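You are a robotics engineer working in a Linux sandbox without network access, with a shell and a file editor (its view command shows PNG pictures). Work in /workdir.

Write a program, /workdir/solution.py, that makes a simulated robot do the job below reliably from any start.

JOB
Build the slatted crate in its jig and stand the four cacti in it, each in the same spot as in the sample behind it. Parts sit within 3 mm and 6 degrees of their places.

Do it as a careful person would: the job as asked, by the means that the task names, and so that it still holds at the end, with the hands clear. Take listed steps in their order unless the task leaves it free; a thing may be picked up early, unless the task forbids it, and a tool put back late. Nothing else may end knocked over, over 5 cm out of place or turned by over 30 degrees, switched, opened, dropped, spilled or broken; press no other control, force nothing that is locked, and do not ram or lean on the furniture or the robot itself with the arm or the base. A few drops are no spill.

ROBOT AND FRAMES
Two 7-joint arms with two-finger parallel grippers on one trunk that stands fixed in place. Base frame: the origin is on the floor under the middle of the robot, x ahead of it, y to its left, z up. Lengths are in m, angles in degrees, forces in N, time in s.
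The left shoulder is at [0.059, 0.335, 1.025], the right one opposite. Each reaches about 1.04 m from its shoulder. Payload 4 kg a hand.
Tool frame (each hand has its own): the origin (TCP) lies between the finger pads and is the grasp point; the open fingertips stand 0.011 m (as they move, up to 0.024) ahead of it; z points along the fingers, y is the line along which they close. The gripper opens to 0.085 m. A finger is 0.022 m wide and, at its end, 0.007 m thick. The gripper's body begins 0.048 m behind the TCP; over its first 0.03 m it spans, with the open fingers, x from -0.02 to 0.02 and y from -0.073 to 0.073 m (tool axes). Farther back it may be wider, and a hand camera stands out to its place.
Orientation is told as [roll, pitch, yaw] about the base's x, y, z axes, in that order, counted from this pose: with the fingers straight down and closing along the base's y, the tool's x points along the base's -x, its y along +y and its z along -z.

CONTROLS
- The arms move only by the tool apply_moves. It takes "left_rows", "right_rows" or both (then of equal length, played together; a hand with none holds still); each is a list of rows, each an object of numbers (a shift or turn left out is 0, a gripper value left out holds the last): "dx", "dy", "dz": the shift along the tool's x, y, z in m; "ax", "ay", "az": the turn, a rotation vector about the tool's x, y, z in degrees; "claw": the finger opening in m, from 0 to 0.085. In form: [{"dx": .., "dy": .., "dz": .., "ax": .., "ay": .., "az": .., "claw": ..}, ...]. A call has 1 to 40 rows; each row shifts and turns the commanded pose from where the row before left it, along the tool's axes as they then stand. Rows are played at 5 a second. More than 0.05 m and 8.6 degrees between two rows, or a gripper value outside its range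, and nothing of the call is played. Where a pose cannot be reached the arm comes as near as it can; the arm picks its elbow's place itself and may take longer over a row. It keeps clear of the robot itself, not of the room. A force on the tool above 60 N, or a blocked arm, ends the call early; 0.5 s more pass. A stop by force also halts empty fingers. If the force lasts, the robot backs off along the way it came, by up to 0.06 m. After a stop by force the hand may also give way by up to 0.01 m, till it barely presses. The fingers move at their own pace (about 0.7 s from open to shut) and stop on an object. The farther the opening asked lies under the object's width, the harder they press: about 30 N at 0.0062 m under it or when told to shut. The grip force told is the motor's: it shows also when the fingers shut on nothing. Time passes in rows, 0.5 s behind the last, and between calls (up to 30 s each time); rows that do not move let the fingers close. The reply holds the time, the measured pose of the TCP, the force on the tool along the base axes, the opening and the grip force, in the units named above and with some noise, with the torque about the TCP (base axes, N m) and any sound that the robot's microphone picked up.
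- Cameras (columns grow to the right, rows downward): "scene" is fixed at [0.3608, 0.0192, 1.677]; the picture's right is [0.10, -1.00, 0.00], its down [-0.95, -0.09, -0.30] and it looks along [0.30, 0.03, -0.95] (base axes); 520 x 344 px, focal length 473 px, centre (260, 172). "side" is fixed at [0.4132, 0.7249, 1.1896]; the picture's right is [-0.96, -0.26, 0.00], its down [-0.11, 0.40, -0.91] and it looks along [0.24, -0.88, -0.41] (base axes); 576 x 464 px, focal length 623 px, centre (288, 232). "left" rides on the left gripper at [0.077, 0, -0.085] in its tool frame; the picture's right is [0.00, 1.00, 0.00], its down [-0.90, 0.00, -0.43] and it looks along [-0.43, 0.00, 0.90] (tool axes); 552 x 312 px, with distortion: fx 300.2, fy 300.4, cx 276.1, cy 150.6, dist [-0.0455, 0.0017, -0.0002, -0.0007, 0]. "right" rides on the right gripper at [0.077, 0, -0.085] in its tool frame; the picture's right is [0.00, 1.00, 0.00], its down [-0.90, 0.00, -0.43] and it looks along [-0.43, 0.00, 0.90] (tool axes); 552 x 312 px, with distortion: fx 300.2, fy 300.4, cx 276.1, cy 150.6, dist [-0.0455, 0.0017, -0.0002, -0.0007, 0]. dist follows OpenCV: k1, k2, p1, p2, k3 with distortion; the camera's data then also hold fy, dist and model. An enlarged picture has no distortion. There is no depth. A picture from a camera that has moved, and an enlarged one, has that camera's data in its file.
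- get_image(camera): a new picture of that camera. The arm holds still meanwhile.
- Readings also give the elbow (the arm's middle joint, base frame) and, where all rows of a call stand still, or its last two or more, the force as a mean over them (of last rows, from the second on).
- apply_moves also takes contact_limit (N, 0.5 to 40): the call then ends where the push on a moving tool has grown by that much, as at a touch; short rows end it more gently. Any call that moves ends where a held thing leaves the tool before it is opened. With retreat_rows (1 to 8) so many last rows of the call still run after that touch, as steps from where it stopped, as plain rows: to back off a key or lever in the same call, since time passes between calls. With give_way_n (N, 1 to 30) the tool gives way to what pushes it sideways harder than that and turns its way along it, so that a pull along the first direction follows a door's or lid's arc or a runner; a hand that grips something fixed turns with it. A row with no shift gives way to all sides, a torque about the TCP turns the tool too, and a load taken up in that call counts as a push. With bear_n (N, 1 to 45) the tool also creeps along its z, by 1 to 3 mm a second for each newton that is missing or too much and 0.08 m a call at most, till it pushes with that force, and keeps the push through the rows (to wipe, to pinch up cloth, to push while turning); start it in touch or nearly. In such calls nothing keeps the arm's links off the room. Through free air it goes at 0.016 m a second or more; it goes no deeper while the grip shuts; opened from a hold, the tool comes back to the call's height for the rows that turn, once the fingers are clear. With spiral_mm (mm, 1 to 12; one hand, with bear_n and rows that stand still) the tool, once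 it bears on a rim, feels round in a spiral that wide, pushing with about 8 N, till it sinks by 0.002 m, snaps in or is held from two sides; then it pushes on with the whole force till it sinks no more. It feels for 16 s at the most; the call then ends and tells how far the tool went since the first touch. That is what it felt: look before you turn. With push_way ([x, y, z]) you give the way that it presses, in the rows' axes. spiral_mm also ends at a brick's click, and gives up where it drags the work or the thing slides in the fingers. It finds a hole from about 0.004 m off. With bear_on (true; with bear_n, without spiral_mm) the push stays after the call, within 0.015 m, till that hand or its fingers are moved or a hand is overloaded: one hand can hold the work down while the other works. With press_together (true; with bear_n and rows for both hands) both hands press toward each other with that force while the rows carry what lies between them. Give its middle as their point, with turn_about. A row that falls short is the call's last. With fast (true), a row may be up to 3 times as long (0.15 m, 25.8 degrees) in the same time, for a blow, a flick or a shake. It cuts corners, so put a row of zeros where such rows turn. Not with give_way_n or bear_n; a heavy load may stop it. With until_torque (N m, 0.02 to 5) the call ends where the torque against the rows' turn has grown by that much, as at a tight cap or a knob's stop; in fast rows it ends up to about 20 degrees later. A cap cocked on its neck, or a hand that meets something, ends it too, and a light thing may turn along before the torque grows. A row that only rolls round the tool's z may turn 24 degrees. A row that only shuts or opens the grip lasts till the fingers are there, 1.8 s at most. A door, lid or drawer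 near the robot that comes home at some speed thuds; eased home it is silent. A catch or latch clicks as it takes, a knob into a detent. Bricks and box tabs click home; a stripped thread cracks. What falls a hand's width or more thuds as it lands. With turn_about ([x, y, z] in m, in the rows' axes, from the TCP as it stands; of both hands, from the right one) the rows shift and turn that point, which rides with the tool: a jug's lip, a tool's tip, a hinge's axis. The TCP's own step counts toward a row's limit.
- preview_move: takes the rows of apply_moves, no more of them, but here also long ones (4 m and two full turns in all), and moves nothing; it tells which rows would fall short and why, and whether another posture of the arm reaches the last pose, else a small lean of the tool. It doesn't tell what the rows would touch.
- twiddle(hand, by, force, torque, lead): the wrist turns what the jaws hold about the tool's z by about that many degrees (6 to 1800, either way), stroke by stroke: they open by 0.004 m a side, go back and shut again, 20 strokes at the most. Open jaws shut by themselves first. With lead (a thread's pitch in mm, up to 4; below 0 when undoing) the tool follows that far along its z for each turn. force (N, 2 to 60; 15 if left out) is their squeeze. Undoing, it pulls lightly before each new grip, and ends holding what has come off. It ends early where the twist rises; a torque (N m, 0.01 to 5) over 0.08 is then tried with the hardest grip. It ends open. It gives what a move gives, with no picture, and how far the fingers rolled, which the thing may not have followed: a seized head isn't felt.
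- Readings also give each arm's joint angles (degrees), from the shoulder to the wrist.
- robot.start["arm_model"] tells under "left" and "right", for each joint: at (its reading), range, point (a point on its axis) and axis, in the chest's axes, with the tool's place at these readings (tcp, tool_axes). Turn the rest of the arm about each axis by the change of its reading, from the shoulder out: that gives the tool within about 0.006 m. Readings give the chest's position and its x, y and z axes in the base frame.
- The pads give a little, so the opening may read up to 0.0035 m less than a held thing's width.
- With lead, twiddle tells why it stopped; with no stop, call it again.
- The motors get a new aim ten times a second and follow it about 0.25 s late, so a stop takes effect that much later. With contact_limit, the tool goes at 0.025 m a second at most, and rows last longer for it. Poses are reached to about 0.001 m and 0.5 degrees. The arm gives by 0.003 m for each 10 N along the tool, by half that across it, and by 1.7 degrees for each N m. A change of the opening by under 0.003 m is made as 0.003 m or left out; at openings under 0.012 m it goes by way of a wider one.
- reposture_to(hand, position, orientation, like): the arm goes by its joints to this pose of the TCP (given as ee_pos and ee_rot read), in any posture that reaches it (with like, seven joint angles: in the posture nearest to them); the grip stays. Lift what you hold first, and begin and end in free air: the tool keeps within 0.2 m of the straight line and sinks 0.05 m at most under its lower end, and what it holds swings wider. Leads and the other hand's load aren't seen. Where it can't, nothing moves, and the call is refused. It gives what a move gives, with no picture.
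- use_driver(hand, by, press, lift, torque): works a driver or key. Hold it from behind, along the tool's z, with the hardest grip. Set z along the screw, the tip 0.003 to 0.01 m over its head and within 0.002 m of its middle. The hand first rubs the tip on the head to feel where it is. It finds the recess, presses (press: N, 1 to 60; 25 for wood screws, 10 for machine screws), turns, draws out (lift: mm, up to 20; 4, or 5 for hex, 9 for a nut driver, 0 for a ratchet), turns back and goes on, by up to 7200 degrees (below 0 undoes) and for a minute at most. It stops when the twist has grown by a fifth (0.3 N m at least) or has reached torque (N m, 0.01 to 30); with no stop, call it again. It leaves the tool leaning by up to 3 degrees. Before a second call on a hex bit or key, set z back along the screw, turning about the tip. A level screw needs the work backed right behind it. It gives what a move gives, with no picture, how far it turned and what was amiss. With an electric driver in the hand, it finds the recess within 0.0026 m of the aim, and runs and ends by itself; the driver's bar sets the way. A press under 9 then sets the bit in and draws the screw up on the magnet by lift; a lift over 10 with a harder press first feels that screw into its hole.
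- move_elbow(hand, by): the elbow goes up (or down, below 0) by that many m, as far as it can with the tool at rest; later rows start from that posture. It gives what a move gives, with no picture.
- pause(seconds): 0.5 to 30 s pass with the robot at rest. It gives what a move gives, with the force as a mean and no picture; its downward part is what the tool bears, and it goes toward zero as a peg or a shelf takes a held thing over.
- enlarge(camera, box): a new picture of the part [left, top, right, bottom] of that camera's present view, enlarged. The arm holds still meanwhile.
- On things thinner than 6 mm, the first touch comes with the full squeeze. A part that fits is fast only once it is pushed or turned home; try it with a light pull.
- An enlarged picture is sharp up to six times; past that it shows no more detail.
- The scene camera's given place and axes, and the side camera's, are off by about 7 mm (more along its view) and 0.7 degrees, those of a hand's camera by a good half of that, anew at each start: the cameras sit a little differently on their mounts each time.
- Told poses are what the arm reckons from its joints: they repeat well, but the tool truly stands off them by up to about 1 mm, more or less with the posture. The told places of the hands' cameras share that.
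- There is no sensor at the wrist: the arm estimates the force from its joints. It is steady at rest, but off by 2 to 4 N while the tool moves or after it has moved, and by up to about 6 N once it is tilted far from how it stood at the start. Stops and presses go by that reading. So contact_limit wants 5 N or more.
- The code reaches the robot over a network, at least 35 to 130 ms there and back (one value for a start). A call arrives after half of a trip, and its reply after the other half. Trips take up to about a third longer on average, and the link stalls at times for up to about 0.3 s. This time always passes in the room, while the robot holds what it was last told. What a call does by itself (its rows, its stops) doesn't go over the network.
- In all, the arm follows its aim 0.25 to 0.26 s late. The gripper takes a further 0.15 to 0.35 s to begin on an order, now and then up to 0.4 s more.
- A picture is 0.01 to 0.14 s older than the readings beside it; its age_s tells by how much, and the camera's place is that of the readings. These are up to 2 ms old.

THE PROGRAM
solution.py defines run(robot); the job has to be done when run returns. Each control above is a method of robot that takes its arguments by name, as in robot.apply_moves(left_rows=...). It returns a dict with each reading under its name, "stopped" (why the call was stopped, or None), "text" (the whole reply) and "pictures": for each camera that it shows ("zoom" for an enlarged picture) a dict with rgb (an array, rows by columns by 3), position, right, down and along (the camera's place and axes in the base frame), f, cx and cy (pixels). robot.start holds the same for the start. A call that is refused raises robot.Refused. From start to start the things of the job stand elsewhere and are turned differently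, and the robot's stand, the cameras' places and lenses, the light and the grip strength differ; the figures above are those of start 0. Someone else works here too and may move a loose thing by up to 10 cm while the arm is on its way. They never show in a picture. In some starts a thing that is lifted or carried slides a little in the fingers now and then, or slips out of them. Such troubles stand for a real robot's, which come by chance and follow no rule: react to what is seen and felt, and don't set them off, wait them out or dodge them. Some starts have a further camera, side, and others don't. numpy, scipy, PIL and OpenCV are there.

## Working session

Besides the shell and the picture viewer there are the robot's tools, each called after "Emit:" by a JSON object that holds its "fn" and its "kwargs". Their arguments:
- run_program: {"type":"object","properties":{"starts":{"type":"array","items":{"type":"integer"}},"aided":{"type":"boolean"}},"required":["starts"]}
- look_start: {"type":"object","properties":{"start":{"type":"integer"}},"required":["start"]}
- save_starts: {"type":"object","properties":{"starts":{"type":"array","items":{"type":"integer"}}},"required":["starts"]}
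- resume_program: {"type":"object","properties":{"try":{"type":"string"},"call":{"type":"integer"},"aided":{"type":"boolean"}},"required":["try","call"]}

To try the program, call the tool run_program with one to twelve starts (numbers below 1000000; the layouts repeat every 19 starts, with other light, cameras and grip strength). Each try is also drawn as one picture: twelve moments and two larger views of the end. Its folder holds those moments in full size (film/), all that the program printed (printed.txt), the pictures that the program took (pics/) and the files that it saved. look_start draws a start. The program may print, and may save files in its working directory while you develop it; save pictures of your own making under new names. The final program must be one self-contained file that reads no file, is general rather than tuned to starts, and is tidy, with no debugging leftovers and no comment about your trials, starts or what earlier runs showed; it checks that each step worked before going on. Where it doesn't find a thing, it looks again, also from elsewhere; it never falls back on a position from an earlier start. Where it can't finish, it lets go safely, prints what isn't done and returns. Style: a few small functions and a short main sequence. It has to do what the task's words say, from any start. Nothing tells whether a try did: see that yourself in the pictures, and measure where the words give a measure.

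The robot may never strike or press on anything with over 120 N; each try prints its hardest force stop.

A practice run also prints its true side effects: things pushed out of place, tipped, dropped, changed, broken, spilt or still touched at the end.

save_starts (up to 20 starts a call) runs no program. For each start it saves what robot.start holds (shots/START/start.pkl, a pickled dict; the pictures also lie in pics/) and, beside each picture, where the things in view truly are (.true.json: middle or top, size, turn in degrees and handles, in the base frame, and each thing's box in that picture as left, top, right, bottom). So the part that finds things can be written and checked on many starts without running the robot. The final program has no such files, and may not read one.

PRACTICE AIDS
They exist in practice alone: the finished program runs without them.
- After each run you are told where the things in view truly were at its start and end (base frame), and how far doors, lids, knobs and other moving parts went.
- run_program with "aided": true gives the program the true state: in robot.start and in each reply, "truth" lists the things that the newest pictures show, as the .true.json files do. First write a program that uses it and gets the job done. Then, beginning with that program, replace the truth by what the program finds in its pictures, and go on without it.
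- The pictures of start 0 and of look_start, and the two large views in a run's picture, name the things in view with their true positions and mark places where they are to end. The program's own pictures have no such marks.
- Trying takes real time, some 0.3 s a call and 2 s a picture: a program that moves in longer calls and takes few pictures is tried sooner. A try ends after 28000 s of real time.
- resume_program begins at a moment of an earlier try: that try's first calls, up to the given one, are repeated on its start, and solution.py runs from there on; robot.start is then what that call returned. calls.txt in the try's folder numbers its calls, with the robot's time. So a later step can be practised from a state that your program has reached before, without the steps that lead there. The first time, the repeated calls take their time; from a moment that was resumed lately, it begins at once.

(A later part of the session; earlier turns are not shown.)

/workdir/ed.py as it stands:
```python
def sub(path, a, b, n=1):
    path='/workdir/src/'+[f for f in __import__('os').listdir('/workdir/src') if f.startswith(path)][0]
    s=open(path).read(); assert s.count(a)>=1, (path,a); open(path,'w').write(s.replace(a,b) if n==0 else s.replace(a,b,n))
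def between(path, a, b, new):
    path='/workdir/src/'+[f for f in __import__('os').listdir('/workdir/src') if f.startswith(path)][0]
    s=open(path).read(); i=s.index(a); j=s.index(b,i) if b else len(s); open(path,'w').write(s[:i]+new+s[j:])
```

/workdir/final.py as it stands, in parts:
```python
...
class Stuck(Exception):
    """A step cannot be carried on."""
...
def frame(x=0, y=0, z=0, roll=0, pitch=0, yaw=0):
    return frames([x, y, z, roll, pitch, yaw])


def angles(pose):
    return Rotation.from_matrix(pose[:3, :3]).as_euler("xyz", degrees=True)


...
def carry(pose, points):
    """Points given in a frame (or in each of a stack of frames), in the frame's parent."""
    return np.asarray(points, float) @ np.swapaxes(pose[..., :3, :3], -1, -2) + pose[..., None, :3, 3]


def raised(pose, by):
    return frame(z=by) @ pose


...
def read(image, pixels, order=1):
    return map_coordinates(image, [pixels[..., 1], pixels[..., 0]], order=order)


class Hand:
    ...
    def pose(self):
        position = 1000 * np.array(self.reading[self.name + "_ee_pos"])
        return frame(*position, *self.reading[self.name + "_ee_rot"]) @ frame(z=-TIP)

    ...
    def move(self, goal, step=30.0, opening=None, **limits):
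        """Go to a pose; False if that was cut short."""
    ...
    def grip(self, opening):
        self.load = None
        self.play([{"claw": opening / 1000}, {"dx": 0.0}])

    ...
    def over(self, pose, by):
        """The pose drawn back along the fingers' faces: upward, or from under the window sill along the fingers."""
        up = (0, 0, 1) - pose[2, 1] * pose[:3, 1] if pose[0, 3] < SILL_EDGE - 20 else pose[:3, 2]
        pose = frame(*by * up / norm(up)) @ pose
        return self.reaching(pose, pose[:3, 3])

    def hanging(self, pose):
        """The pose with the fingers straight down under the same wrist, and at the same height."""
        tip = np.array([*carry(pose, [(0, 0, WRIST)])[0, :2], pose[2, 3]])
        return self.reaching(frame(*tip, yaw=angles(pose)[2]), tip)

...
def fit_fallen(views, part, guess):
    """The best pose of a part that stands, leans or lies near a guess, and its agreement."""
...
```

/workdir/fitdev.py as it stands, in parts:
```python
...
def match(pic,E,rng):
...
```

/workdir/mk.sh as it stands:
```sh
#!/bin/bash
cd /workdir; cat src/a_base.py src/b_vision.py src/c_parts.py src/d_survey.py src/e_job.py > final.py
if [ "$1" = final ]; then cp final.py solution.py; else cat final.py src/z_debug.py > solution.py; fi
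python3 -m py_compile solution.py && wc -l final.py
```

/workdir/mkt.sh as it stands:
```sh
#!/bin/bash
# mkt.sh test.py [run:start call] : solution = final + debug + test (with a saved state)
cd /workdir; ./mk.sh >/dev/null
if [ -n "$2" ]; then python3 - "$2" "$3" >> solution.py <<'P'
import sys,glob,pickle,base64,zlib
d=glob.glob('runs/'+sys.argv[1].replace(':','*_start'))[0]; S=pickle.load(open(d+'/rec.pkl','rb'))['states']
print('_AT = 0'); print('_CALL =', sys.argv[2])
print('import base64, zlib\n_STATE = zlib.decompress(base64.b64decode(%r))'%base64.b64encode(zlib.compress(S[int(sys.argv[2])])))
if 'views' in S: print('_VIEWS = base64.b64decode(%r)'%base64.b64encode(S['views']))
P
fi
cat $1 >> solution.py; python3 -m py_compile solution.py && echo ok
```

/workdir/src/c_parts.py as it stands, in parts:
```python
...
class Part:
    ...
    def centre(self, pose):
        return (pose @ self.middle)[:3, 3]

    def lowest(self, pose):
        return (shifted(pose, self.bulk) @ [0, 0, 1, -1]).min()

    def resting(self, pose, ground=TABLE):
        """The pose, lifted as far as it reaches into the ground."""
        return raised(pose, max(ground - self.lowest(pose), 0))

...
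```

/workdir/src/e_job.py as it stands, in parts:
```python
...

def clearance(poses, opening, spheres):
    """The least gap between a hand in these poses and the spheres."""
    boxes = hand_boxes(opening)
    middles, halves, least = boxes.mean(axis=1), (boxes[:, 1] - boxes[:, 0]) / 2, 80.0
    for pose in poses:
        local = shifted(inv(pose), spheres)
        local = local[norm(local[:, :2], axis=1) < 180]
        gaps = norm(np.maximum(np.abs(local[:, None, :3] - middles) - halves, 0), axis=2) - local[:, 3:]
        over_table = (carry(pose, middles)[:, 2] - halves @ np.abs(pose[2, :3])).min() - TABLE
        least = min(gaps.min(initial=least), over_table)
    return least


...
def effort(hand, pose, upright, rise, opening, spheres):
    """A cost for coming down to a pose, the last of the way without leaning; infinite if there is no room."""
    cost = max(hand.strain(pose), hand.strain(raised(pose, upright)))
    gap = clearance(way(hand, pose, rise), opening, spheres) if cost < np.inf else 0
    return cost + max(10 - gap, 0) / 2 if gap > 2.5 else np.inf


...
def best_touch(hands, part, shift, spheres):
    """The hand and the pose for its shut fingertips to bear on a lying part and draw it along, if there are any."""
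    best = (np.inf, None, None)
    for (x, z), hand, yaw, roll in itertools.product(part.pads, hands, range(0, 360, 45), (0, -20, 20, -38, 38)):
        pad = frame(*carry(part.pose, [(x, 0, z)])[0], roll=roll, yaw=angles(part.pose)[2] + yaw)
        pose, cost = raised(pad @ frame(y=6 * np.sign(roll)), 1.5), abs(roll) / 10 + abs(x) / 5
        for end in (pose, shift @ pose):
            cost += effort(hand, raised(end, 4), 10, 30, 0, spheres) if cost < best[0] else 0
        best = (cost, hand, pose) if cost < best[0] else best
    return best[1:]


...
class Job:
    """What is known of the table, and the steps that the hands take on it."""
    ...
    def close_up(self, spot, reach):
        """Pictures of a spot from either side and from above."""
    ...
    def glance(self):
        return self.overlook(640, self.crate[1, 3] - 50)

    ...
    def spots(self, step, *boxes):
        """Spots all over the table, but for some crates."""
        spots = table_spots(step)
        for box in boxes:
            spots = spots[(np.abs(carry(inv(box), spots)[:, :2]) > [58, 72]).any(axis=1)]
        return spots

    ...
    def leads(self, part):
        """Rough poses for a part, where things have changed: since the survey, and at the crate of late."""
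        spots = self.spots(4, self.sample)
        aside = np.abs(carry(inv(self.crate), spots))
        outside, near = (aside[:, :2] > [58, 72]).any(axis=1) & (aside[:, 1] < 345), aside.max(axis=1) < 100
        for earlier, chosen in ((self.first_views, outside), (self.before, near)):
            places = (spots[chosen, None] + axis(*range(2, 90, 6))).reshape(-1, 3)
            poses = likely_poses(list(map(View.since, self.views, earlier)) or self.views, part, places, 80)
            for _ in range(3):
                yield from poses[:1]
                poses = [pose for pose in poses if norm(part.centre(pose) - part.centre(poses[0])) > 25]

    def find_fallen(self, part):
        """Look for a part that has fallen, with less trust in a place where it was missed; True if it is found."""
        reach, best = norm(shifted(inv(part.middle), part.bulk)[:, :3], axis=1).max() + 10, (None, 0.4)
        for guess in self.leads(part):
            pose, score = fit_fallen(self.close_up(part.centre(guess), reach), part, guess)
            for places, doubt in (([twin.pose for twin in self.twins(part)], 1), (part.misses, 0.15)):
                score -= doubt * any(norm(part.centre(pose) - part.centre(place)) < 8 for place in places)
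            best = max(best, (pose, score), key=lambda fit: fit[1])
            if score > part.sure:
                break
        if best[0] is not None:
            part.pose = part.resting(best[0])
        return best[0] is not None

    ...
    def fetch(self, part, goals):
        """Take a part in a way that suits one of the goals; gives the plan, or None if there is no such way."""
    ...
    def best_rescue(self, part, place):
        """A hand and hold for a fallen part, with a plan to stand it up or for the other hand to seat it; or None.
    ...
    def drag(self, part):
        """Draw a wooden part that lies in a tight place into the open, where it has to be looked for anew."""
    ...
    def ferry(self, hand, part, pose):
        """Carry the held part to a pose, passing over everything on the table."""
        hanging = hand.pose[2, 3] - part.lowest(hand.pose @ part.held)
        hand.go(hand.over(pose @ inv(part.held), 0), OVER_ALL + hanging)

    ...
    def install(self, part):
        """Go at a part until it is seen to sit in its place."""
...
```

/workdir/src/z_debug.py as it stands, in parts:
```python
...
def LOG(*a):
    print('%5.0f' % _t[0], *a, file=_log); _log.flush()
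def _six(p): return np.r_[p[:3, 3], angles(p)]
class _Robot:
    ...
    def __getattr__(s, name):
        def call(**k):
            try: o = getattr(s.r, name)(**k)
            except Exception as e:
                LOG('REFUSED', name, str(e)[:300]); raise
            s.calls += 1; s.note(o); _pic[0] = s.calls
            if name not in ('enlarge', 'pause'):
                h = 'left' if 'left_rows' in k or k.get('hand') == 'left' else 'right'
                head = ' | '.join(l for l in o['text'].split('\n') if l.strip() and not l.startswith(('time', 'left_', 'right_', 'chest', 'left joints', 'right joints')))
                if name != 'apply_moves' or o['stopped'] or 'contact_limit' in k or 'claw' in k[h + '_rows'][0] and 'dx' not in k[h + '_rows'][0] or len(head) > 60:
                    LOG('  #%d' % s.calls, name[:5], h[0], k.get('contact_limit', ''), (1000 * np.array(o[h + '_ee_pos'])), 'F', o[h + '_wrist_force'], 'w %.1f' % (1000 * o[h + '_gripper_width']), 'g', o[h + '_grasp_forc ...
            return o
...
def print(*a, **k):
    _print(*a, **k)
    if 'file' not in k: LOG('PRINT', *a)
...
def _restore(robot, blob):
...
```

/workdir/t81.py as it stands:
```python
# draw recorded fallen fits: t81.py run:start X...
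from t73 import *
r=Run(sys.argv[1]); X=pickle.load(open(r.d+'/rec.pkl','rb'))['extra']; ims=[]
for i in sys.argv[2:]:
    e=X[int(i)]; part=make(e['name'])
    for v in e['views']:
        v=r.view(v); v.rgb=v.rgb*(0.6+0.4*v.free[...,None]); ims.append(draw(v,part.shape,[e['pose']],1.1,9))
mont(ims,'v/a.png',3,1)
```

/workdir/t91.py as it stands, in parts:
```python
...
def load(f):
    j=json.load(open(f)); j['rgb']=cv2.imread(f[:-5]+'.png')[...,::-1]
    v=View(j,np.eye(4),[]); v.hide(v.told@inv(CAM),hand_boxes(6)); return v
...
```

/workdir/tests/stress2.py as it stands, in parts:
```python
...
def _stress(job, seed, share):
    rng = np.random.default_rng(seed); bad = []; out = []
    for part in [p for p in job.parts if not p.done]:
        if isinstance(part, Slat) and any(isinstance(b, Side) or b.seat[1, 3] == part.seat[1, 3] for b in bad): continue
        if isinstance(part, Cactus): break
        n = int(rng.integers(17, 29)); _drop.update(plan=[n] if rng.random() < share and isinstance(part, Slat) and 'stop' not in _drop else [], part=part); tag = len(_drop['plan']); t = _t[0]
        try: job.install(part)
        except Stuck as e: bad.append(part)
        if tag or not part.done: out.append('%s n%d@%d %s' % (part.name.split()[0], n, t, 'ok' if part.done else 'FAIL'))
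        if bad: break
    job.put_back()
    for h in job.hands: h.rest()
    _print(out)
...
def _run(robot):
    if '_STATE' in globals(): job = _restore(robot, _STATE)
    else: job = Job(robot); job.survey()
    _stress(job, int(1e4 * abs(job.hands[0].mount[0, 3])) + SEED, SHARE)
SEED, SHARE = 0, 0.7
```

```bash
cd /workdir && python3 - <<'E'
from ed import *
sub('e','cost += effort(hand, raised(end, 4), 10, 30, 0, spheres) if cost < best[0] else 0','cost += effort(hand, hand.over(end, 8), 10, 30, 0, spheres) if cost < best[0] else 0')
s=open('tests/stress2.py').read()
s=s.replace("n = int(rng.integers(17, 29));","n = int(rng.integers(17, 33) if isinstance(part, Slat) else rng.integers(18, 46));").replace(" and isinstance(part, Slat) and 'stop' not in _drop"," and 'stop' not in _drop and len(out) < MOST")
s=s.replace("        if bad: break\n","        if bad or len(out) >= MOST and 'stop' not in _drop: break\n")
s=s.replace("SEED, SHARE = 0, 0.7","""SEED, SHARE, MOST, FORCE = 0, 1.0, 4, True
_rescue = Job.rescue; _dragged = set()
def _rescue2(s, part):
    if FORCE and id(part) not in _dragged and part.flat and abs(part.pose[2, 1]) > 0.7:
        _dragged.add(id(part)); s.drag(part)
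    return _rescue(s, part)
Job.rescue = _rescue2
_bt = best_touch
def best_touch(hands, part, shift, sp):
    h, p = _bt(hands, part, shift, sp); LOG('TOUCH', shift[:2, 3], h and (h.name, _six(p))); return h, p
_search = Job.search
def _search2(s, part):
    if len(part.misses) > 7: raise Stuck('enough')
    return _search(s, part)
Job.search = _search2
""")
s=s.replace("    if '_STATE' in globals(): job = _restore(robot, _STATE)\n","""    if '_STATE' in globals():
        first = robot.start; job = _restore(robot, _STATE)
        for h in job.hands: h.reading = first; h.aim = h.pose
""")
open('tests/stress3.py','w').write(s)
E
sed -i "s/or 'contact_limit' in k or/or 'contact_limit' in k or 'bear_n' in k or/" src/z_debug.py; ./mkt.sh tests/stress3.py 065:227 0; tail -3 runs/065_start227/calls.txt
```

```text
ok
163 218.1 s enlarge
164 219.2 s pause
165 219.2 s enlarge
```

Emit:
{"fn": "resume_program", "kwargs": {"try": "065_start227", "call": 165, "aided": true}}

```text
start 227: the program ran to its end; ended at 2507 s after 1360 calls; force stops 0; side effects: none; picture: runs/068_start227/film.png
truly, at the start (base frame, m): slatted crate side middle [0.727, -0.185, 0.769], turned -90.0 degrees; slatted crate side middle [0.775, -0.185, 0.769], turned -90.0 degrees; eared end slat middle [0.626, 0.231, 0.744], turned -90.0 degrees; eared end slat middle [0.626, 0.195, 0.744], turned -90.0 degrees; eared end slat middle [0.626, 0.159, 0.744], turned -90.0 degrees; eared end slat middle [0.74, 0.231, 0.744], turned -90.0 degrees; eared end slat middle [0.74, 0.195, 0.744], turned -90.0 degrees; eared end slat middle [0.74, 0.159, 0.744], turned -90.0 degrees; big potted barrel cactus middle [0.592, -0.002, 0.76], turned 48.0 degrees; big potted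 cluster cactus middle [0.536, 0.066, 0.77], turned -166.0 degrees; big potted saguaro cactus middle [0.564, -0.233, 0.777], turned 81.0 degrees; big potted column cactus middle [0.679, -0.159, 0.772], turned 120.0 degrees; dresser shelf middle [0.601, 0.385, 0.748], turned -90.0 degrees; dresser cornice middle [0.537, 0.4, 0.739], turned -90.0 degrees; dresser shelf middle [0.659, 0.385, 0.748], turned -90.0 degrees; plate rack middle [0.74, 0.385, 0.787], turned -90.0 degrees
truly, at the end (base frame, m): slatted crate side middle [0.634, 0.011, 0.773], turned 90.0 degrees; slatted crate side middle [0.723, 0.011, 0.773], turned -90.0 degrees; eared end slat middle [0.626, 0.231, 0.744], turned -90.0 degrees; eared end slat middle [0.626, 0.195, 0.744], turned -90.0 degrees; eared end slat middle [0.673, 0.044, 0.746], turned -65.0 degrees; eared end slat middle [0.74, 0.231, 0.744], turned -90.0 degrees; eared end slat middle [0.74, 0.195, 0.744], turned -90.0 degrees; eared end slat middle [0.74, 0.159, 0.744], turned -90.0 degrees; big potted barrel cactus middle [0.544, -0.09, 0.76], turned 40.0 degrees; big potted cluster cactus middle [0.536, 0.066, 0.77], turned -166.0 degrees; big potted saguaro cactus middle [0.564, -0.233, 0.777], turned 81.0 degrees; big potted column cactus middle [0.679, -0.159, 0.772], turned 120.0 degrees; dresser cornice middle [0.537, 0.4, 0.739], turned -90.0 degrees; dresser shelf middle [0.601, 0.385, 0.748], turned -90.0 degrees; dresser shelf middle [0.659, 0.385, 0.748], turned -90.0 degrees; plate rack middle [0.74, 0.385, 0.787], turned -90.0 degrees
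['side n37@219 ok', 'side n34@362 ok', 'end n29@515 FAIL']
```

```bash
cd /workdir; grep -E "PRINT|DROPPED|TOUCH|fallen|rescue|leads|state|Trace|Error|creep|bear" runs/068_start227/log.txt | cut -c1-200
```

```text
  229 state 10 side
  256 DROPPED at [703.6 -77.2 910.6  -0.1   5.2 169.1]
  256 PRINT side: it slipped out of the fingers
  256 state 26 side
  263 PRINT side: it is not where it was seen
  286 leads X0 []
  309 fallen fallen X1 side [686.7 -87.7 767.8] mid [693.7 -95.2 766.6] tilt 0 true [694. -89. 764.] tilt 0 0.97
  309 state 68 side
  381 state 110 side
  409 DROPPED at [728.1  15.1 870.1   0.5  30.  -89.6]
  409 PRINT side: it slipped out of the fingers
  409 state 127 side
  415 PRINT side: it is not where it was seen
  438 leads X2 [('crate side', [0.632, 0.01, 0.774], 5), ('crate side', [0.724, 0.01, 0.774], 5)]
  461 fallen fallen X3 side [733.6  17.4 776.9] mid [732.6  10.3 775.7] tilt 0 true [724.  10. 774.] tilt 5 0.95
  461 state 169 side
  529 state 213 end slat
  557 DROPPED at [676.2 -22.5 874.5   0.1  12.  179.9]
  557 PRINT end slat: it slipped out of the fingers
  605 state 265 end slat
  618 PRINT end slat: it is not where it was seen
  643 leads X4 [('d end slat', [0.673, 0.044, 0.746], 90)]
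  671 fallen fallen X5 end slat [957.6  71.6 755.7] mid [979.8  80.8 748.8] tilt 98 true [740. 159. 744.] tilt 0 0.32
  704 fallen fallen X6 end slat [937.8  60.3 774.6] mid [908.4  36.5 757.1] tilt 35 true [740. 159. 744.] tilt 0 0.48
  740 fallen fallen X7 end slat [974.2  83.3 739.7] mid [971.3  78.5 724. ] tilt 132 true [740. 159. 744.] tilt 0 0.40
  772 fallen fallen X8 end slat [681.3  39.1 750.8] mid [672.6  44.6 747. ] tilt 91 true [673.  44. 746.] tilt 90 0.52
  804 fallen fallen X9 end slat [702.7  51.8 725.7] mid [675.6  46.6 741.2] tilt 89 true [673.  44. 746.] tilt 90 0.46
  836 fallen fallen X10 end slat [673.1  43.1 787.5] mid [667.7  44.8 792.8] tilt 81 true [673.  44. 746.] tilt 90 0.43
  857 state 408 end slat
  857 rescue None
  921 state 440 end slat
  921 rescue None
  921 PRINT end slat: there is no room to take it
  947 leads X11 [('d end slat', [0.673, 0.044, 0.746], 90)]
  974 fallen fallen X12 end slat [954.   67.2 771.7] mid [978.6  73.8 763.6] tilt 97 true [740. 159. 744.] tilt 0 0.38
 1010 fallen fallen X13 end slat [976.3  81.8 752. ] mid [971.4  81.8 740.8] tilt 43 true [740. 159. 744.] tilt 0 0.39
 1042 fallen fallen X14 end slat [ 789.  -215.2  750.9] mid [ 790.2 -217.8  751.6] tilt 16 true [673.  44. 746.] tilt 90 0.29
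 1073 fallen fallen X15 end slat [708.8  60.6 715.3] mid [681.5  53.9 721.6] tilt 66 true [673.  44. 746.] tilt 90 0.43
 1105 fallen fallen X16 end slat [690.1  36.4 754.2] mid [673.1  44.7 747.9] tilt 96 true [673.  44. 746.] tilt 90 0.58
 1137 fallen fallen X17 end slat [685.2  49.  728.3] mid [673.4  46.2 743.6] tilt 90 true [673.  44. 746.] tilt 90 0.51
 1158 state 576 end slat
 1158 rescue None
 1158 PRINT end slat: there is no room to take it
 1184 leads X18 [('d end slat', [0.673, 0.044, 0.746], 90)]
 1209 fallen fallen X19 end slat [943.4  60.1 787.2] mid [966.5  38.9 799.1] tilt 19 true [740. 159. 744.] tilt 0 0.19
 1245 fallen fallen X20 end slat [974.9  90.6 741.5] mid [970.2  87.5 718.6] tilt 29 true [740. 159. 744.] tilt 0 0.43
 1280 fallen fallen X21 end slat [950.2  74.3 764.9] mid [979.4  81.6 762.5] tilt 83 true [740. 159. 744.] tilt 0 0.38
 1312 fallen fallen X22 end slat [693.2  38.6 750.8] mid [673.6  44.9 747.2] tilt 89 true [673.  44. 746.] tilt 90 0.54
 1345 fallen fallen X23 end slat [697.5  53.  723.3] mid [673.7  46.4 740.4] tilt 81 true [673.  44. 746.] tilt 90 0.46
 1366 state 695 end slat
 1366 rescue None
 1366 PRINT end slat: there is no room to take it
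 1384 leads X24 [('d end slat', [0.673, 0.044, 0.746], 90)]
 1410 fallen fallen X25 end slat [945.8  70.9 761.5] mid [946.4  70.6 758.8] tilt 107 true [740. 159. 744.] tilt 0 0.22
 1444 fallen fallen X26 end slat [966.5  83.8 741.5] mid [966.5  81.6 739.8] tilt 80 true [740. 159. 744.] tilt 0 0.24
 1480 fallen fallen X27 end slat [916.6 182.3 777.3] mid [892.6 155.4 756.4] tilt 61 true [740. 159. 744.] tilt 0 0.52
 1512 fallen fallen X28 end slat [695.3  49.  728.9] mid [673.8  45.  743.5] tilt 98 true [673.  44. 746.] tilt 90 0.52
 1544 fallen fallen X29 end slat [676.   45.3 774.5] mid [672.6  44.9 748. ] tilt 93 true [673.  44. 746.] tilt 90 0.55
 1577 fallen fallen X30 end slat [690.5  36.5 752.1] mid [673.5  44.4 746.4] tilt 96 true [673.  44. 746.] tilt 90 0.56
 1598 state 831 end slat
 1598 rescue None
 1598 PRINT end slat: there is no room to take it
 1616 leads X31 [('d end slat', [0.673, 0.044, 0.746], 90)]
 1642 fallen fallen X32 end slat [950.2  72.7 745. ] mid [919.1  73.9 749. ] tilt 38 true [740. 159. 744.] tilt 0 0.33
 1676 fallen fallen X33 end slat [ 793.5 -214.1  744.5] mid [ 794.6 -213.7  745.3] tilt 22 true [673.  44. 746.] tilt 90 0.28
 1707 fallen fallen X34 end slat [825.2  52.2 804.4] mid [824.   52.3 803.7] tilt 91 true [740. 159. 744.] tilt 0 0.22
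 1739 fallen fallen X35 end slat [701.   55.1 716.3] mid [674.   46.7 740.4] tilt 74 true [673.  44. 746.] tilt 90 0.45
 1771 fallen fallen X36 end slat [646.2  36.  781.4] mid [668.6  44.2 796.9] tilt 85 true [673.  44. 746.] tilt 90 0.44
 1803 fallen fallen X37 end slat [693.   42.8 744.3] mid [673.3  44.9 747.4] tilt 96 true [673.  44. 746.] tilt 90 0.57
 1824 state 967 end slat
 1824 rescue None
 1824 PRINT end slat: there is no room to take it
 1873 leads X38 [('d end slat', [0.673, 0.044, 0.746], 90)]
 1898 fallen fallen X39 end slat [ 794.5 -215.2  743.3] mid [ 795.3 -218.4  744. ] tilt 20 true [673.  44. 746.] tilt 90 0.33
 1931 fallen fallen X40 end slat [ 693.6 -235.1  736.9] mid [ 692.6 -234.4  735.4] tilt 20 true [673.  44. 746.] tilt 90 0.38
 1962 fallen fallen X41 end slat [ 797.5 -153.2  740.1] mid [ 798.6 -153.1  741. ] tilt 120 true [673.  44. 746.] tilt 90 0.23
 1992 fallen fallen X42 end slat [698.9  57.1 716.7] mid [692.1  52.8 724.3] tilt 97 true [673.  44. 746.] tilt 90 0.44
 2024 fallen fallen X43 end slat [645.2  36.3 782.5] mid [672.5  45.  746.6] tilt 90 true [673.  44. 746.] tilt 90 0.59
 2055 fallen fallen X44 end slat [690.4  38.8 753.3] mid [673.   44.6 746.6] tilt 91 true [673.  44. 746.] tilt 90 0.55
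 2076 state 1103 end slat
 2076 rescue left w 15 [673.4  49.5 743.4   0.    0.    7.5] meet [ 591.8 -120.   932.8  -48.6    5.    -0. ] [ 618.  -119.8  927.8  -46.   -18.5  167.3] 3.3s
 2090 rescue left w 15 [667.9  43.5 743.4   0.    0.    3.3] meet [ 591.7 -119.9  932.7  -48.2    5.     0. ] [ 618.  -119.8  927.8  -45.6  -18.3  167.4] 3.3s
 2111 PRINT end slat: the fingers did not get hold of it
 2132 leads X45 [('d end slat', [0.673, 0.044, 0.746], 90)]
 2158 fallen fallen X46 end slat [945.5  65.7 762.8] mid [917.4 102.7 778.3] tilt 50 true [740. 159. 744.] tilt 0 0.42
 2193 fallen fallen X47 end slat [969.5  80.3 743.6] mid [998.2  61.5 727. ] tilt 65 true [740. 159. 744.] tilt 0 0.18
 2226 fallen fallen X48 end slat [ 794.7 -213.8  742.6] mid [ 795.8 -214.3  743.7] tilt 59 true [673.  44. 746.] tilt 90 0.27
 2256 fallen fallen X49 end slat [703.8  52.  714.1] mid [676.1  47.5 732.9] tilt 78 true [673.  44. 746.] tilt 90 0.42
 2289 fallen fallen X50 end slat [667.9  46.9 788.4] mid [665.7  45.3 798.8] tilt 91 true [673.  44. 746.] tilt 90 0.45
 2322 fallen fallen X51 end slat [697.7  43.8 742. ] mid [673.8  45.7 740.6] tilt 97 true [673.  44. 746.] tilt 90 0.50
 2343 state 1258 end slat
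 2343 rescue None
 2343 PRINT end slat: there is no room to take it
 2361 leads X52 [('d end slat', [0.673, 0.044, 0.746], 90)]
 2387 fallen fallen X53 end slat [951.5  69.8 755.5] mid [978.4  80.6 757. ] tilt 48 true [740. 159. 744.] tilt 0 0.35
 2422 fallen fallen X54 end slat [970.5  84.8 735. ] mid [978.2  81.8 722.1] tilt 96 true [740. 159. 744.] tilt 0 0.42
 2456 fallen fallen X55 end slat [809.8  55.5 824.6] mid [823.9  68.7 824.8] tilt 0 true [740. 159. 744.] tilt 0 0.64
 2477 state 1343 end slat
 2477 rescue direct left w 80 [823.9  68.7 808.8   0.  -24.    5.2] to [626.3 159.  728.6   0.4 -24.  -90.4]
 2502 PRINT end slat: the fingers did not get hold of it
```

```bash
cd /workdir && python3 - <<'E'
import glob,re
for f in sorted(glob.glob('runs/0[2-6]*/log.txt')):
    L=open(f).read().split('\n'); tg=None; name=''; y0=None; pos=None; seat=''
    stress=any('DROPPED' in l for l in L)
    for i,l in enumerate(L):
        m=re.match(r'\s*(\d+) +#\d+ apply (\w) +\d* *\[([^\]]*)\].* w ([\d.]+) g ([\d.]+)',l)
        if ' plan ' in l: name=l.split()[2]; seat=l[l.rfind('['):l.rfind(']')+1]
        if m and 'left the' in l:
            if not any('DROPPED' in x for x in L[i:i+5]): print(f[5:-8],name,'dt',int(m.group(1))-tg,'from',pos,'at',m.group(3),'seat',seat)
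        elif m and float(m.group(5))>15 and ('apply %s  ['%m.group(2)) in l: tg=int(m.group(1)); pos=m.group(3)
E
python3 t81.py 068:227 16 44; python3 - <<'E'
import cv2
a=cv2.imread('/workdir/v/a.png'); cv2.imwrite('/workdir/v/a.png',cv2.resize(a,None,fx=.85,fy=.85))
E
```

```text
020_start9 end dt 5 from 627.2 181.5 769.  at 627.6 181.2 884.7 seat [677.6 -97.8 795.5]
024_start1 side dt 6 from  780.8 -289.7  804.9 at  779.2 -289.6  918.3 seat [728.  -90.1 806.9]
024_start16 side dt 24 from  781.5 -142.8  803.1 at 728.7  52.1 836.9 seat [728.5  59.6 806.9]
027_start10 barrel dt 3 from 574.7 -65.4 788.2 at 575.1 -65.4 820.4 seat [660.2  33.1 738.9]
033_start22 end dt 34 from 742.5 208.5 768.4 at 682.2 117.3 800.5 seat [679.  117.4 757.3]
039_start110 side dt 8 from  780.5 -191.9  803.2 at 726.9   3.5 932.8 seat [727.9  10.3 806.8]
039_start27 end dt 6 from 739.9 195.4 768.8 at 740.2 195.2 898.9 seat [677.4  68.8 776.4]
041_start40 end dt 2 from 680.2  66.5 781.8 at 680.1  66.2 792.5 seat [678.1  67.7 757.4]
047_start44 end dt 5 from 740.9 179.7 769.3 at 742.  180.  898.5 seat [677.7  17.3 795.3]
047_start49 side dt 5 from  732.9 -237.   804.4 at  733.4 -238.3  934.  seat [627.2 -40.4 806.9]
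047_start49 end dt 3 from 739.8 144.9 769.1 at 740.1 144.1 799.5 seat [677.8  17.6 776.4]
053_start210 end dt 1 from 626.6  58.8 769.5 at 626.7  58.7 779.8 seat [ 677.3 -148.4  757.4]
053_start55 side dt 7 from  732.4 -185.5  805.9 at  728.  -153.3  934.8 seat [627.6   9.9 806.8]
053_start55 end dt 3 from 628.8 195.4 769.3 at 628.2 194.8 796.8 seat [678.3 -47.9 776.3]
055_start57 end dt 4 from 740.4 194.4 768.9 at 740.5 194.3 849.9 seat [678.   67.6 776.4]
055_start57 end dt 2 from 739.3 193.8 769.  at 739.4 194.5 779.1 seat [678.   67.6 776.4]
055_start57 end dt 5 from 741.1 230.2 769.2 at 740.7 230.7 856.6 seat [678.   67.6 795.4]
055_start59 end dt 5 from 626.9 230.5 769.1 at 626.3 230.4 873.  seat [677.5 -47.3 795.3]
055_start59 end dt 20 from 626.3 230.7 769.5 at  678.7 -224.4  993.7 seat [677.5 -47.3 795.3]
055_start59 end dt 18 from  631.1 -130.2  755.6 at 620.5 183.6 998.9 seat [677.5 -47.3 795.3]
055_start59 end dt 152 from  631.1 -130.2  755.6 at  682.1 -187.1  757.3 seat [677.5 -47.3 795.3]
055_start59 end dt 259 from  631.1 -130.2  755.6 at  681.4 -183.4  757.2 seat [677.5 -47.3 795.3]
055_start59 end dt 9 from  680.9 -187.6  755.6 at  600.6 -360.2  955.1 seat [677.5 -47.3 795.3]
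055_start64 end dt 3 from 626.9 144.3 770.  at 627.  144.3 799.8 seat [677.9 -99.  776.3]
055_start64 end dt 6 from 740.2 144.5 768.9 at 740.2 144.3 898.8 seat [678.6  17.  776.3]
055_start64 end dt 2 from 743.4 144.4 768.7 at 743.3 144.3 778.8 seat [678.6  17.  776.3]Traceback (most recent call last):
  File "<stdin>", line 9, in <module>
TypeError: unsupported operand type(s) for -: 'int' and 'NoneType'
Traceback (most recent call last):
  File "/workdir/t81.py", line 7, in <module>
    v=r.view(v); v.rgb=v.rgb*(0.6+0.4*v.free[...,None]); ims.append(draw(v,part.shape,[e['pose']],1.1,9))
  File "/workdir/rv.py", line 10, in view
    t=v['told']; pic=dict(rgb=np.array(Image.open(s.Z[v['id']]).convert('RGB')),right=t[:3,0],down=t[:3,1],along=t[:3,2],position=t[:3,3]/1000,f=v['f'],cx=v['centre'][0]+.5,cy=v['centre'][1]+.5)
                                                  ~~~^^^^^^^^^
KeyError: 536
```

View /workdir/v/a.png

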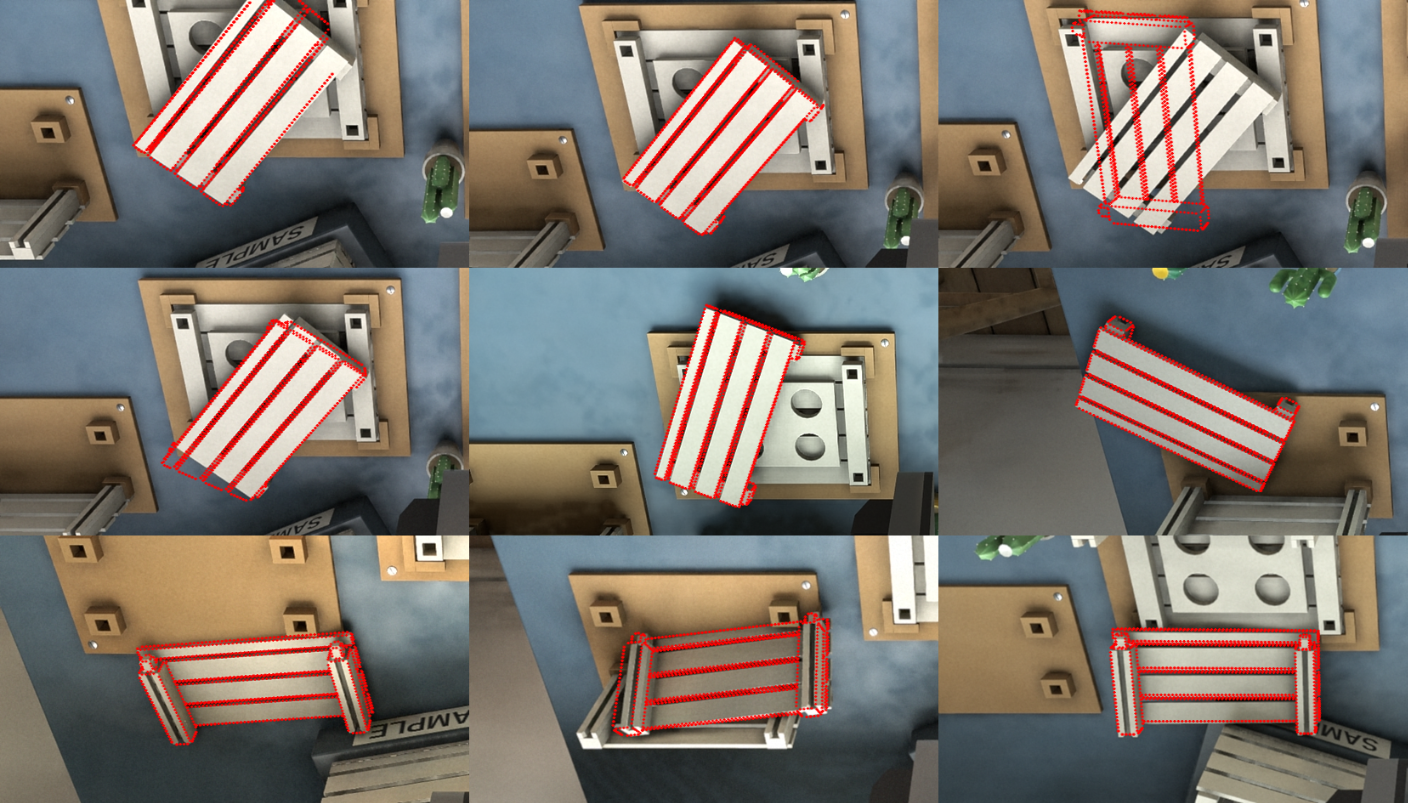

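```bash
cd /workdir && python3 - <<'E'
from ed import *
sub('e','''            best = max(best, (pose, score), key=lambda fit: fit[1])
            if score > part.sure:''','''            score -= not outside(self.sample, [part.centre(pose)], 12)[0]
            best = max(best, (pose, score), key=lambda fit: fit[1])
            if score > part.sure:''')
sub('e','''            spots = spots[(np.abs(carry(inv(box), spots)[:, :2]) > [58, 72]).any(axis=1)]
''','''            spots = spots[outside(box, spots)]
''')
sub('e','''        outside, near = (aside[:, :2] > [58, 72]).any(axis=1) & (aside[:, 1] < 345), aside.max(axis=1) < 100
        for earlier, chosen in ((self.first_views, outside), (self.before, near)):''','''        around, near = outside(self.crate, spots) & (aside[:, 1] < 345), aside.max(axis=1) < 100
        for earlier, chosen in ((self.first_views, around), (self.before, near)):''')
sub('e','''def clearance(poses, opening, spheres):''','''def outside(crate, points, margin=0):
    """Which points lie outside the ground plan of a crate."""
    return (np.abs(carry(inv(crate), points)[:, :2]) > np.add([58, 72], margin)).any(axis=1)


def clearance(poses, opening, spheres):''')
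sub('e','''            score -= not outside(self.sample, [part.centre(pose)], 12)[0]''','''            score *= outside(self.sample, [part.centre(pose)])[0]''')
sub('e','''def outside(crate, points, margin=0):''','''def outside(crate, points):''')
sub('e','''np.add([58, 72], margin)''','''[58, 72]''')
E
python3 - <<'E'
import pickle,numpy as np
from numpy.linalg import inv
D=pickle.load(open('/workdir/runs/065_start227/rec.pkl','rb')); st=pickle.loads(D['states'][0])
for p in ([823.9,68.7,824.8],[908.4,36.5,757],[892.6,155.4,756],[917,102,778]): print((inv(st['sample'])@np.r_[p,1]).round())
E
cat > tests/drag.py <<'E'
def _true(job, part):
    job.glance(); key = 'crate side' if isinstance(part, Side) else 'end slat'
    x = max([x for x in _truth['now'] if key in x['name']], key=lambda x: x['tilt']); LOG('TRUE', x['centre'], x['yaw'], x['tilt']); return x
def _topple(job, part, where, roll):
    plan = job.fetch(part, [(where, 0.0)]); h = plan.hand
    job.ferry(h, part, raised(where, 40)); foot = frame(*where[:2, 3], part.lowest(where), yaw=angles(where)[2])
    h.move(foot @ frame(z=4, roll=roll) @ inv(foot) @ where @ inv(part.held), 4); h.grip(24); h.move(h.aim @ frame(z=40), 5); h.move(h.hanging(raised(h.aim, 40)))
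def _try(job, part):
    x = _true(job, part); c = 1000 * np.array(x['centre'])
    guess = frame(*c, 90, 0, x['yaw'] + 90) @ inv(part.middle)
    pose, s = fit_fallen(job.close_up(c, 60 if isinstance(part, Slat) else 90), part, guess); part.pose = part.resting(pose)
    LOG('rescue?', job.best_rescue(part, carry(job.crate, [(-60, -130, 180)])[0]) is not None)
    try: job.drag(part)
    except Lost as e: LOG('PRINT', e)
    _true(job, part)
_bt = best_touch
def best_touch(hands, part, shift, sp):
    h, p = _bt(hands, part, shift, sp); LOG('TOUCH', shift[:2, 3], h and (h.name, _six(p))); return h, p
def _run(robot):
    first = robot.start; job = _restore(robot, _STATE)
    for h in job.hands: h.reading = first; h.aim = h.pose
    job.install(job.parts[0])
    slat = job.parts[2]; _topple(job, slat, job.crate @ frame(0, 71, -2.5), -32); _try(job, slat)
    side = job.parts[1]; _topple(job, side, job.crate @ frame(72, 0, 50, yaw=-90), -25); _try(job, side)
E
./mkt.sh tests/drag.py 065:227 0
```

```text
[-58. -21.  55.   1.]
[ 23. -61. -13.   1.]
[ 18.  59. -14.   1.]
[38.  4.  8.  1.]
ok
```

Emit:
{"fn": "resume_program", "kwargs": {"try": "065_start227", "call": 165, "aided": true}}

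```text
start 227: the program ran to its end; ended at 546 s after 171 calls; force stops 0; side effects: none; picture: runs/069_start227/film.png
truly, at the start (base frame, m): slatted crate side middle [0.727, -0.185, 0.769], turned -90.0 degrees; slatted crate side middle [0.775, -0.185, 0.769], turned -90.0 degrees; eared end slat middle [0.626, 0.231, 0.744], turned -90.0 degrees; eared end slat middle [0.626, 0.195, 0.744], turned -90.0 degrees; eared end slat middle [0.626, 0.159, 0.744], turned -90.0 degrees; eared end slat middle [0.74, 0.231, 0.744], turned -90.0 degrees; eared end slat middle [0.74, 0.195, 0.744], turned -90.0 degrees; eared end slat middle [0.74, 0.159, 0.744], turned -90.0 degrees; big potted barrel cactus middle [0.592, -0.002, 0.76], turned 48.0 degrees; big potted cluster cactus middle [0.536, 0.066, 0.77], turned -166.0 degrees; big potted saguaro cactus middle [0.564, -0.233, 0.777], turned 81.0 degrees; big potted column cactus middle [0.679, -0.159, 0.772], turned 120.0 degrees; dresser shelf middle [0.601, 0.385, 0.748], turned -90.0 degrees; dresser cornice middle [0.537, 0.4, 0.739], turned -90.0 degrees; dresser shelf middle [0.659, 0.385, 0.748], turned -90.0 degrees; plate rack middle [0.74, 0.385, 0.787], turned -90.0 degrees
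truly, at the end (base frame, m): slatted crate side middle [0.634, 0.011, 0.773], turned 90.0 degrees; slatted crate side middle [0.772, 0.001, 0.741], turned -90.0 degrees; eared end slat middle [0.626, 0.231, 0.744], turned -90.0 degrees; eared end slat middle [0.626, 0.195, 0.744], turned -90.0 degrees; eared end slat middle [0.677, 0.102, 0.735], turned 90.0 degrees; eared end slat middle [0.74, 0.231, 0.744], turned -90.0 degrees; eared end slat middle [0.74, 0.195, 0.744], turned -90.0 degrees; eared end slat middle [0.74, 0.159, 0.744], turned -90.0 degrees; big potted barrel cactus middle [0.592, -0.002, 0.76], turned 48.0 degrees; big potted cluster cactus middle [0.536, 0.066, 0.77], turned -166.0 degrees; big potted saguaro cactus middle [0.564, -0.233, 0.777], turned 81.0 degrees; big potted column cactus middle [0.679, -0.159, 0.772], turned 120.0 degrees; crate floor middle [0.678, 0.011, 0.742], turned -90.0 degrees; dresser shelf middle [0.601, 0.385, 0.748], turned -90.0 degrees
```

```bash
cd /workdir; grep -A7 -E "TOUCH" runs/069_start227/log.txt | cut -c1-330;  grep -E "PRINT|TRUE|fallen|rescue|Trace|Error" runs/069_start227/log.txt | cut -c1-200
```

```text
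  373 TOUCH [ 0. 32.] ('left', array([ 677. ,   89. ,  742.5,    0. ,    0. , -179.8]))
  390   #97 apply l 6 [676.9  88.8 767. ] F [-0.1, 0.2, 2.2] w 0.0 g 32.8 stopped in row 18 (left hand): the force on the tool changed by as much as was asked; the commanded pose now lies on the row's line, as far along as the tool got stopped in row 18 (left hand): the force on the tool changed by as much as was asked; the comm
  393   #98 apply l  [677.  118.5 753.6] F [-0.9, -3.2, 6.1] w 0.0 g 32.5   
  394 PRINT it had to be drawn clear
  410 TRUE [0.677, 0.102, 0.735] 90.0 119
  410 plan side 6.0 right [  0.   30.  -90.3] [  0.  30. -90.] 3 [750.1  10.1 797.8] 0.0s
  421   L13 look_ov [116] side d [0.2 1.4 0.1 0.  0.  0.4] 0.99 [ 781.4 -185.5  803.1    0.     0.   -89.9] true [ 775. -185.  769.] top 803 yaw -90.0 tilt 0
  425   #118 apply r 8 [ 781.3 -192.3  804.1] F [-0.2, 0.7, -0.5] w 14.1 g 0.0   
--
  486 TOUCH [32.  0.] ('right', array([760.4,   3.9, 740.9,  20. ,   0. , -47.6]))
  528   #159 apply r 6 [754.4  -0.8 763.8] F [0.7, 1.9, 2.4] w 0.0 g 32.9 stopped in row 19 (right hand): the force on the tool changed by as much as was asked; the commanded pose now lies on the row's line, as far along as the tool got stopped in row 19 (right hand): the force on the tool changed by as much as was asked; the co
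  531   #160 apply r  [786.2  -0.7 758.4] F [-1.8, 1.0, 4.4] w 0.0 g 32.7   
  533 PRINT it had to be drawn clear
  546 TRUE [0.772, 0.001, 0.741] -90.0 96
  546 real time 221
  350 TRUE [0.677, 0.089, 0.74] 90.0 111
  373 fallen fallen X0 end slat [677.  89. 740.] mid [677.  89. 741.] tilt 66 true [677.  89. 740.] tilt 111 0.90
  373 rescue left w 80 [677.   92.4 724.    0.  -12.  -89.8] meet [ 617.6 -124.7  910.9    7.9  -39.4  -90.2] [ 618.  -119.8  927.8  -38.8   10.9 -178.9] 3.3s
  373 rescue? True
  394 PRINT it had to be drawn clear
  410 TRUE [0.677, 0.102, 0.735] 90.0 119
  464 TRUE [0.772, -0.001, 0.743] -93.0 100
  486 fallen fallen X1 side [772.  -1. 743.] mid [775.1  -0.7 734.9] tilt 97 true [772.  -1. 743.] tilt 100 0.79
  486 rescue right w 12 [769.6 -58.6 737.5   0.   12.  177.4] meet [ 654.6 -147.7  898.   -39.2   39.3 -138.3] [ 618.  -119.8  927.8   52.1  -12.7 -174. ] 2.0s
  486 rescue? True
  533 PRINT it had to be drawn clear
  546 TRUE [0.772, 0.001, 0.741] -90.0 96
```

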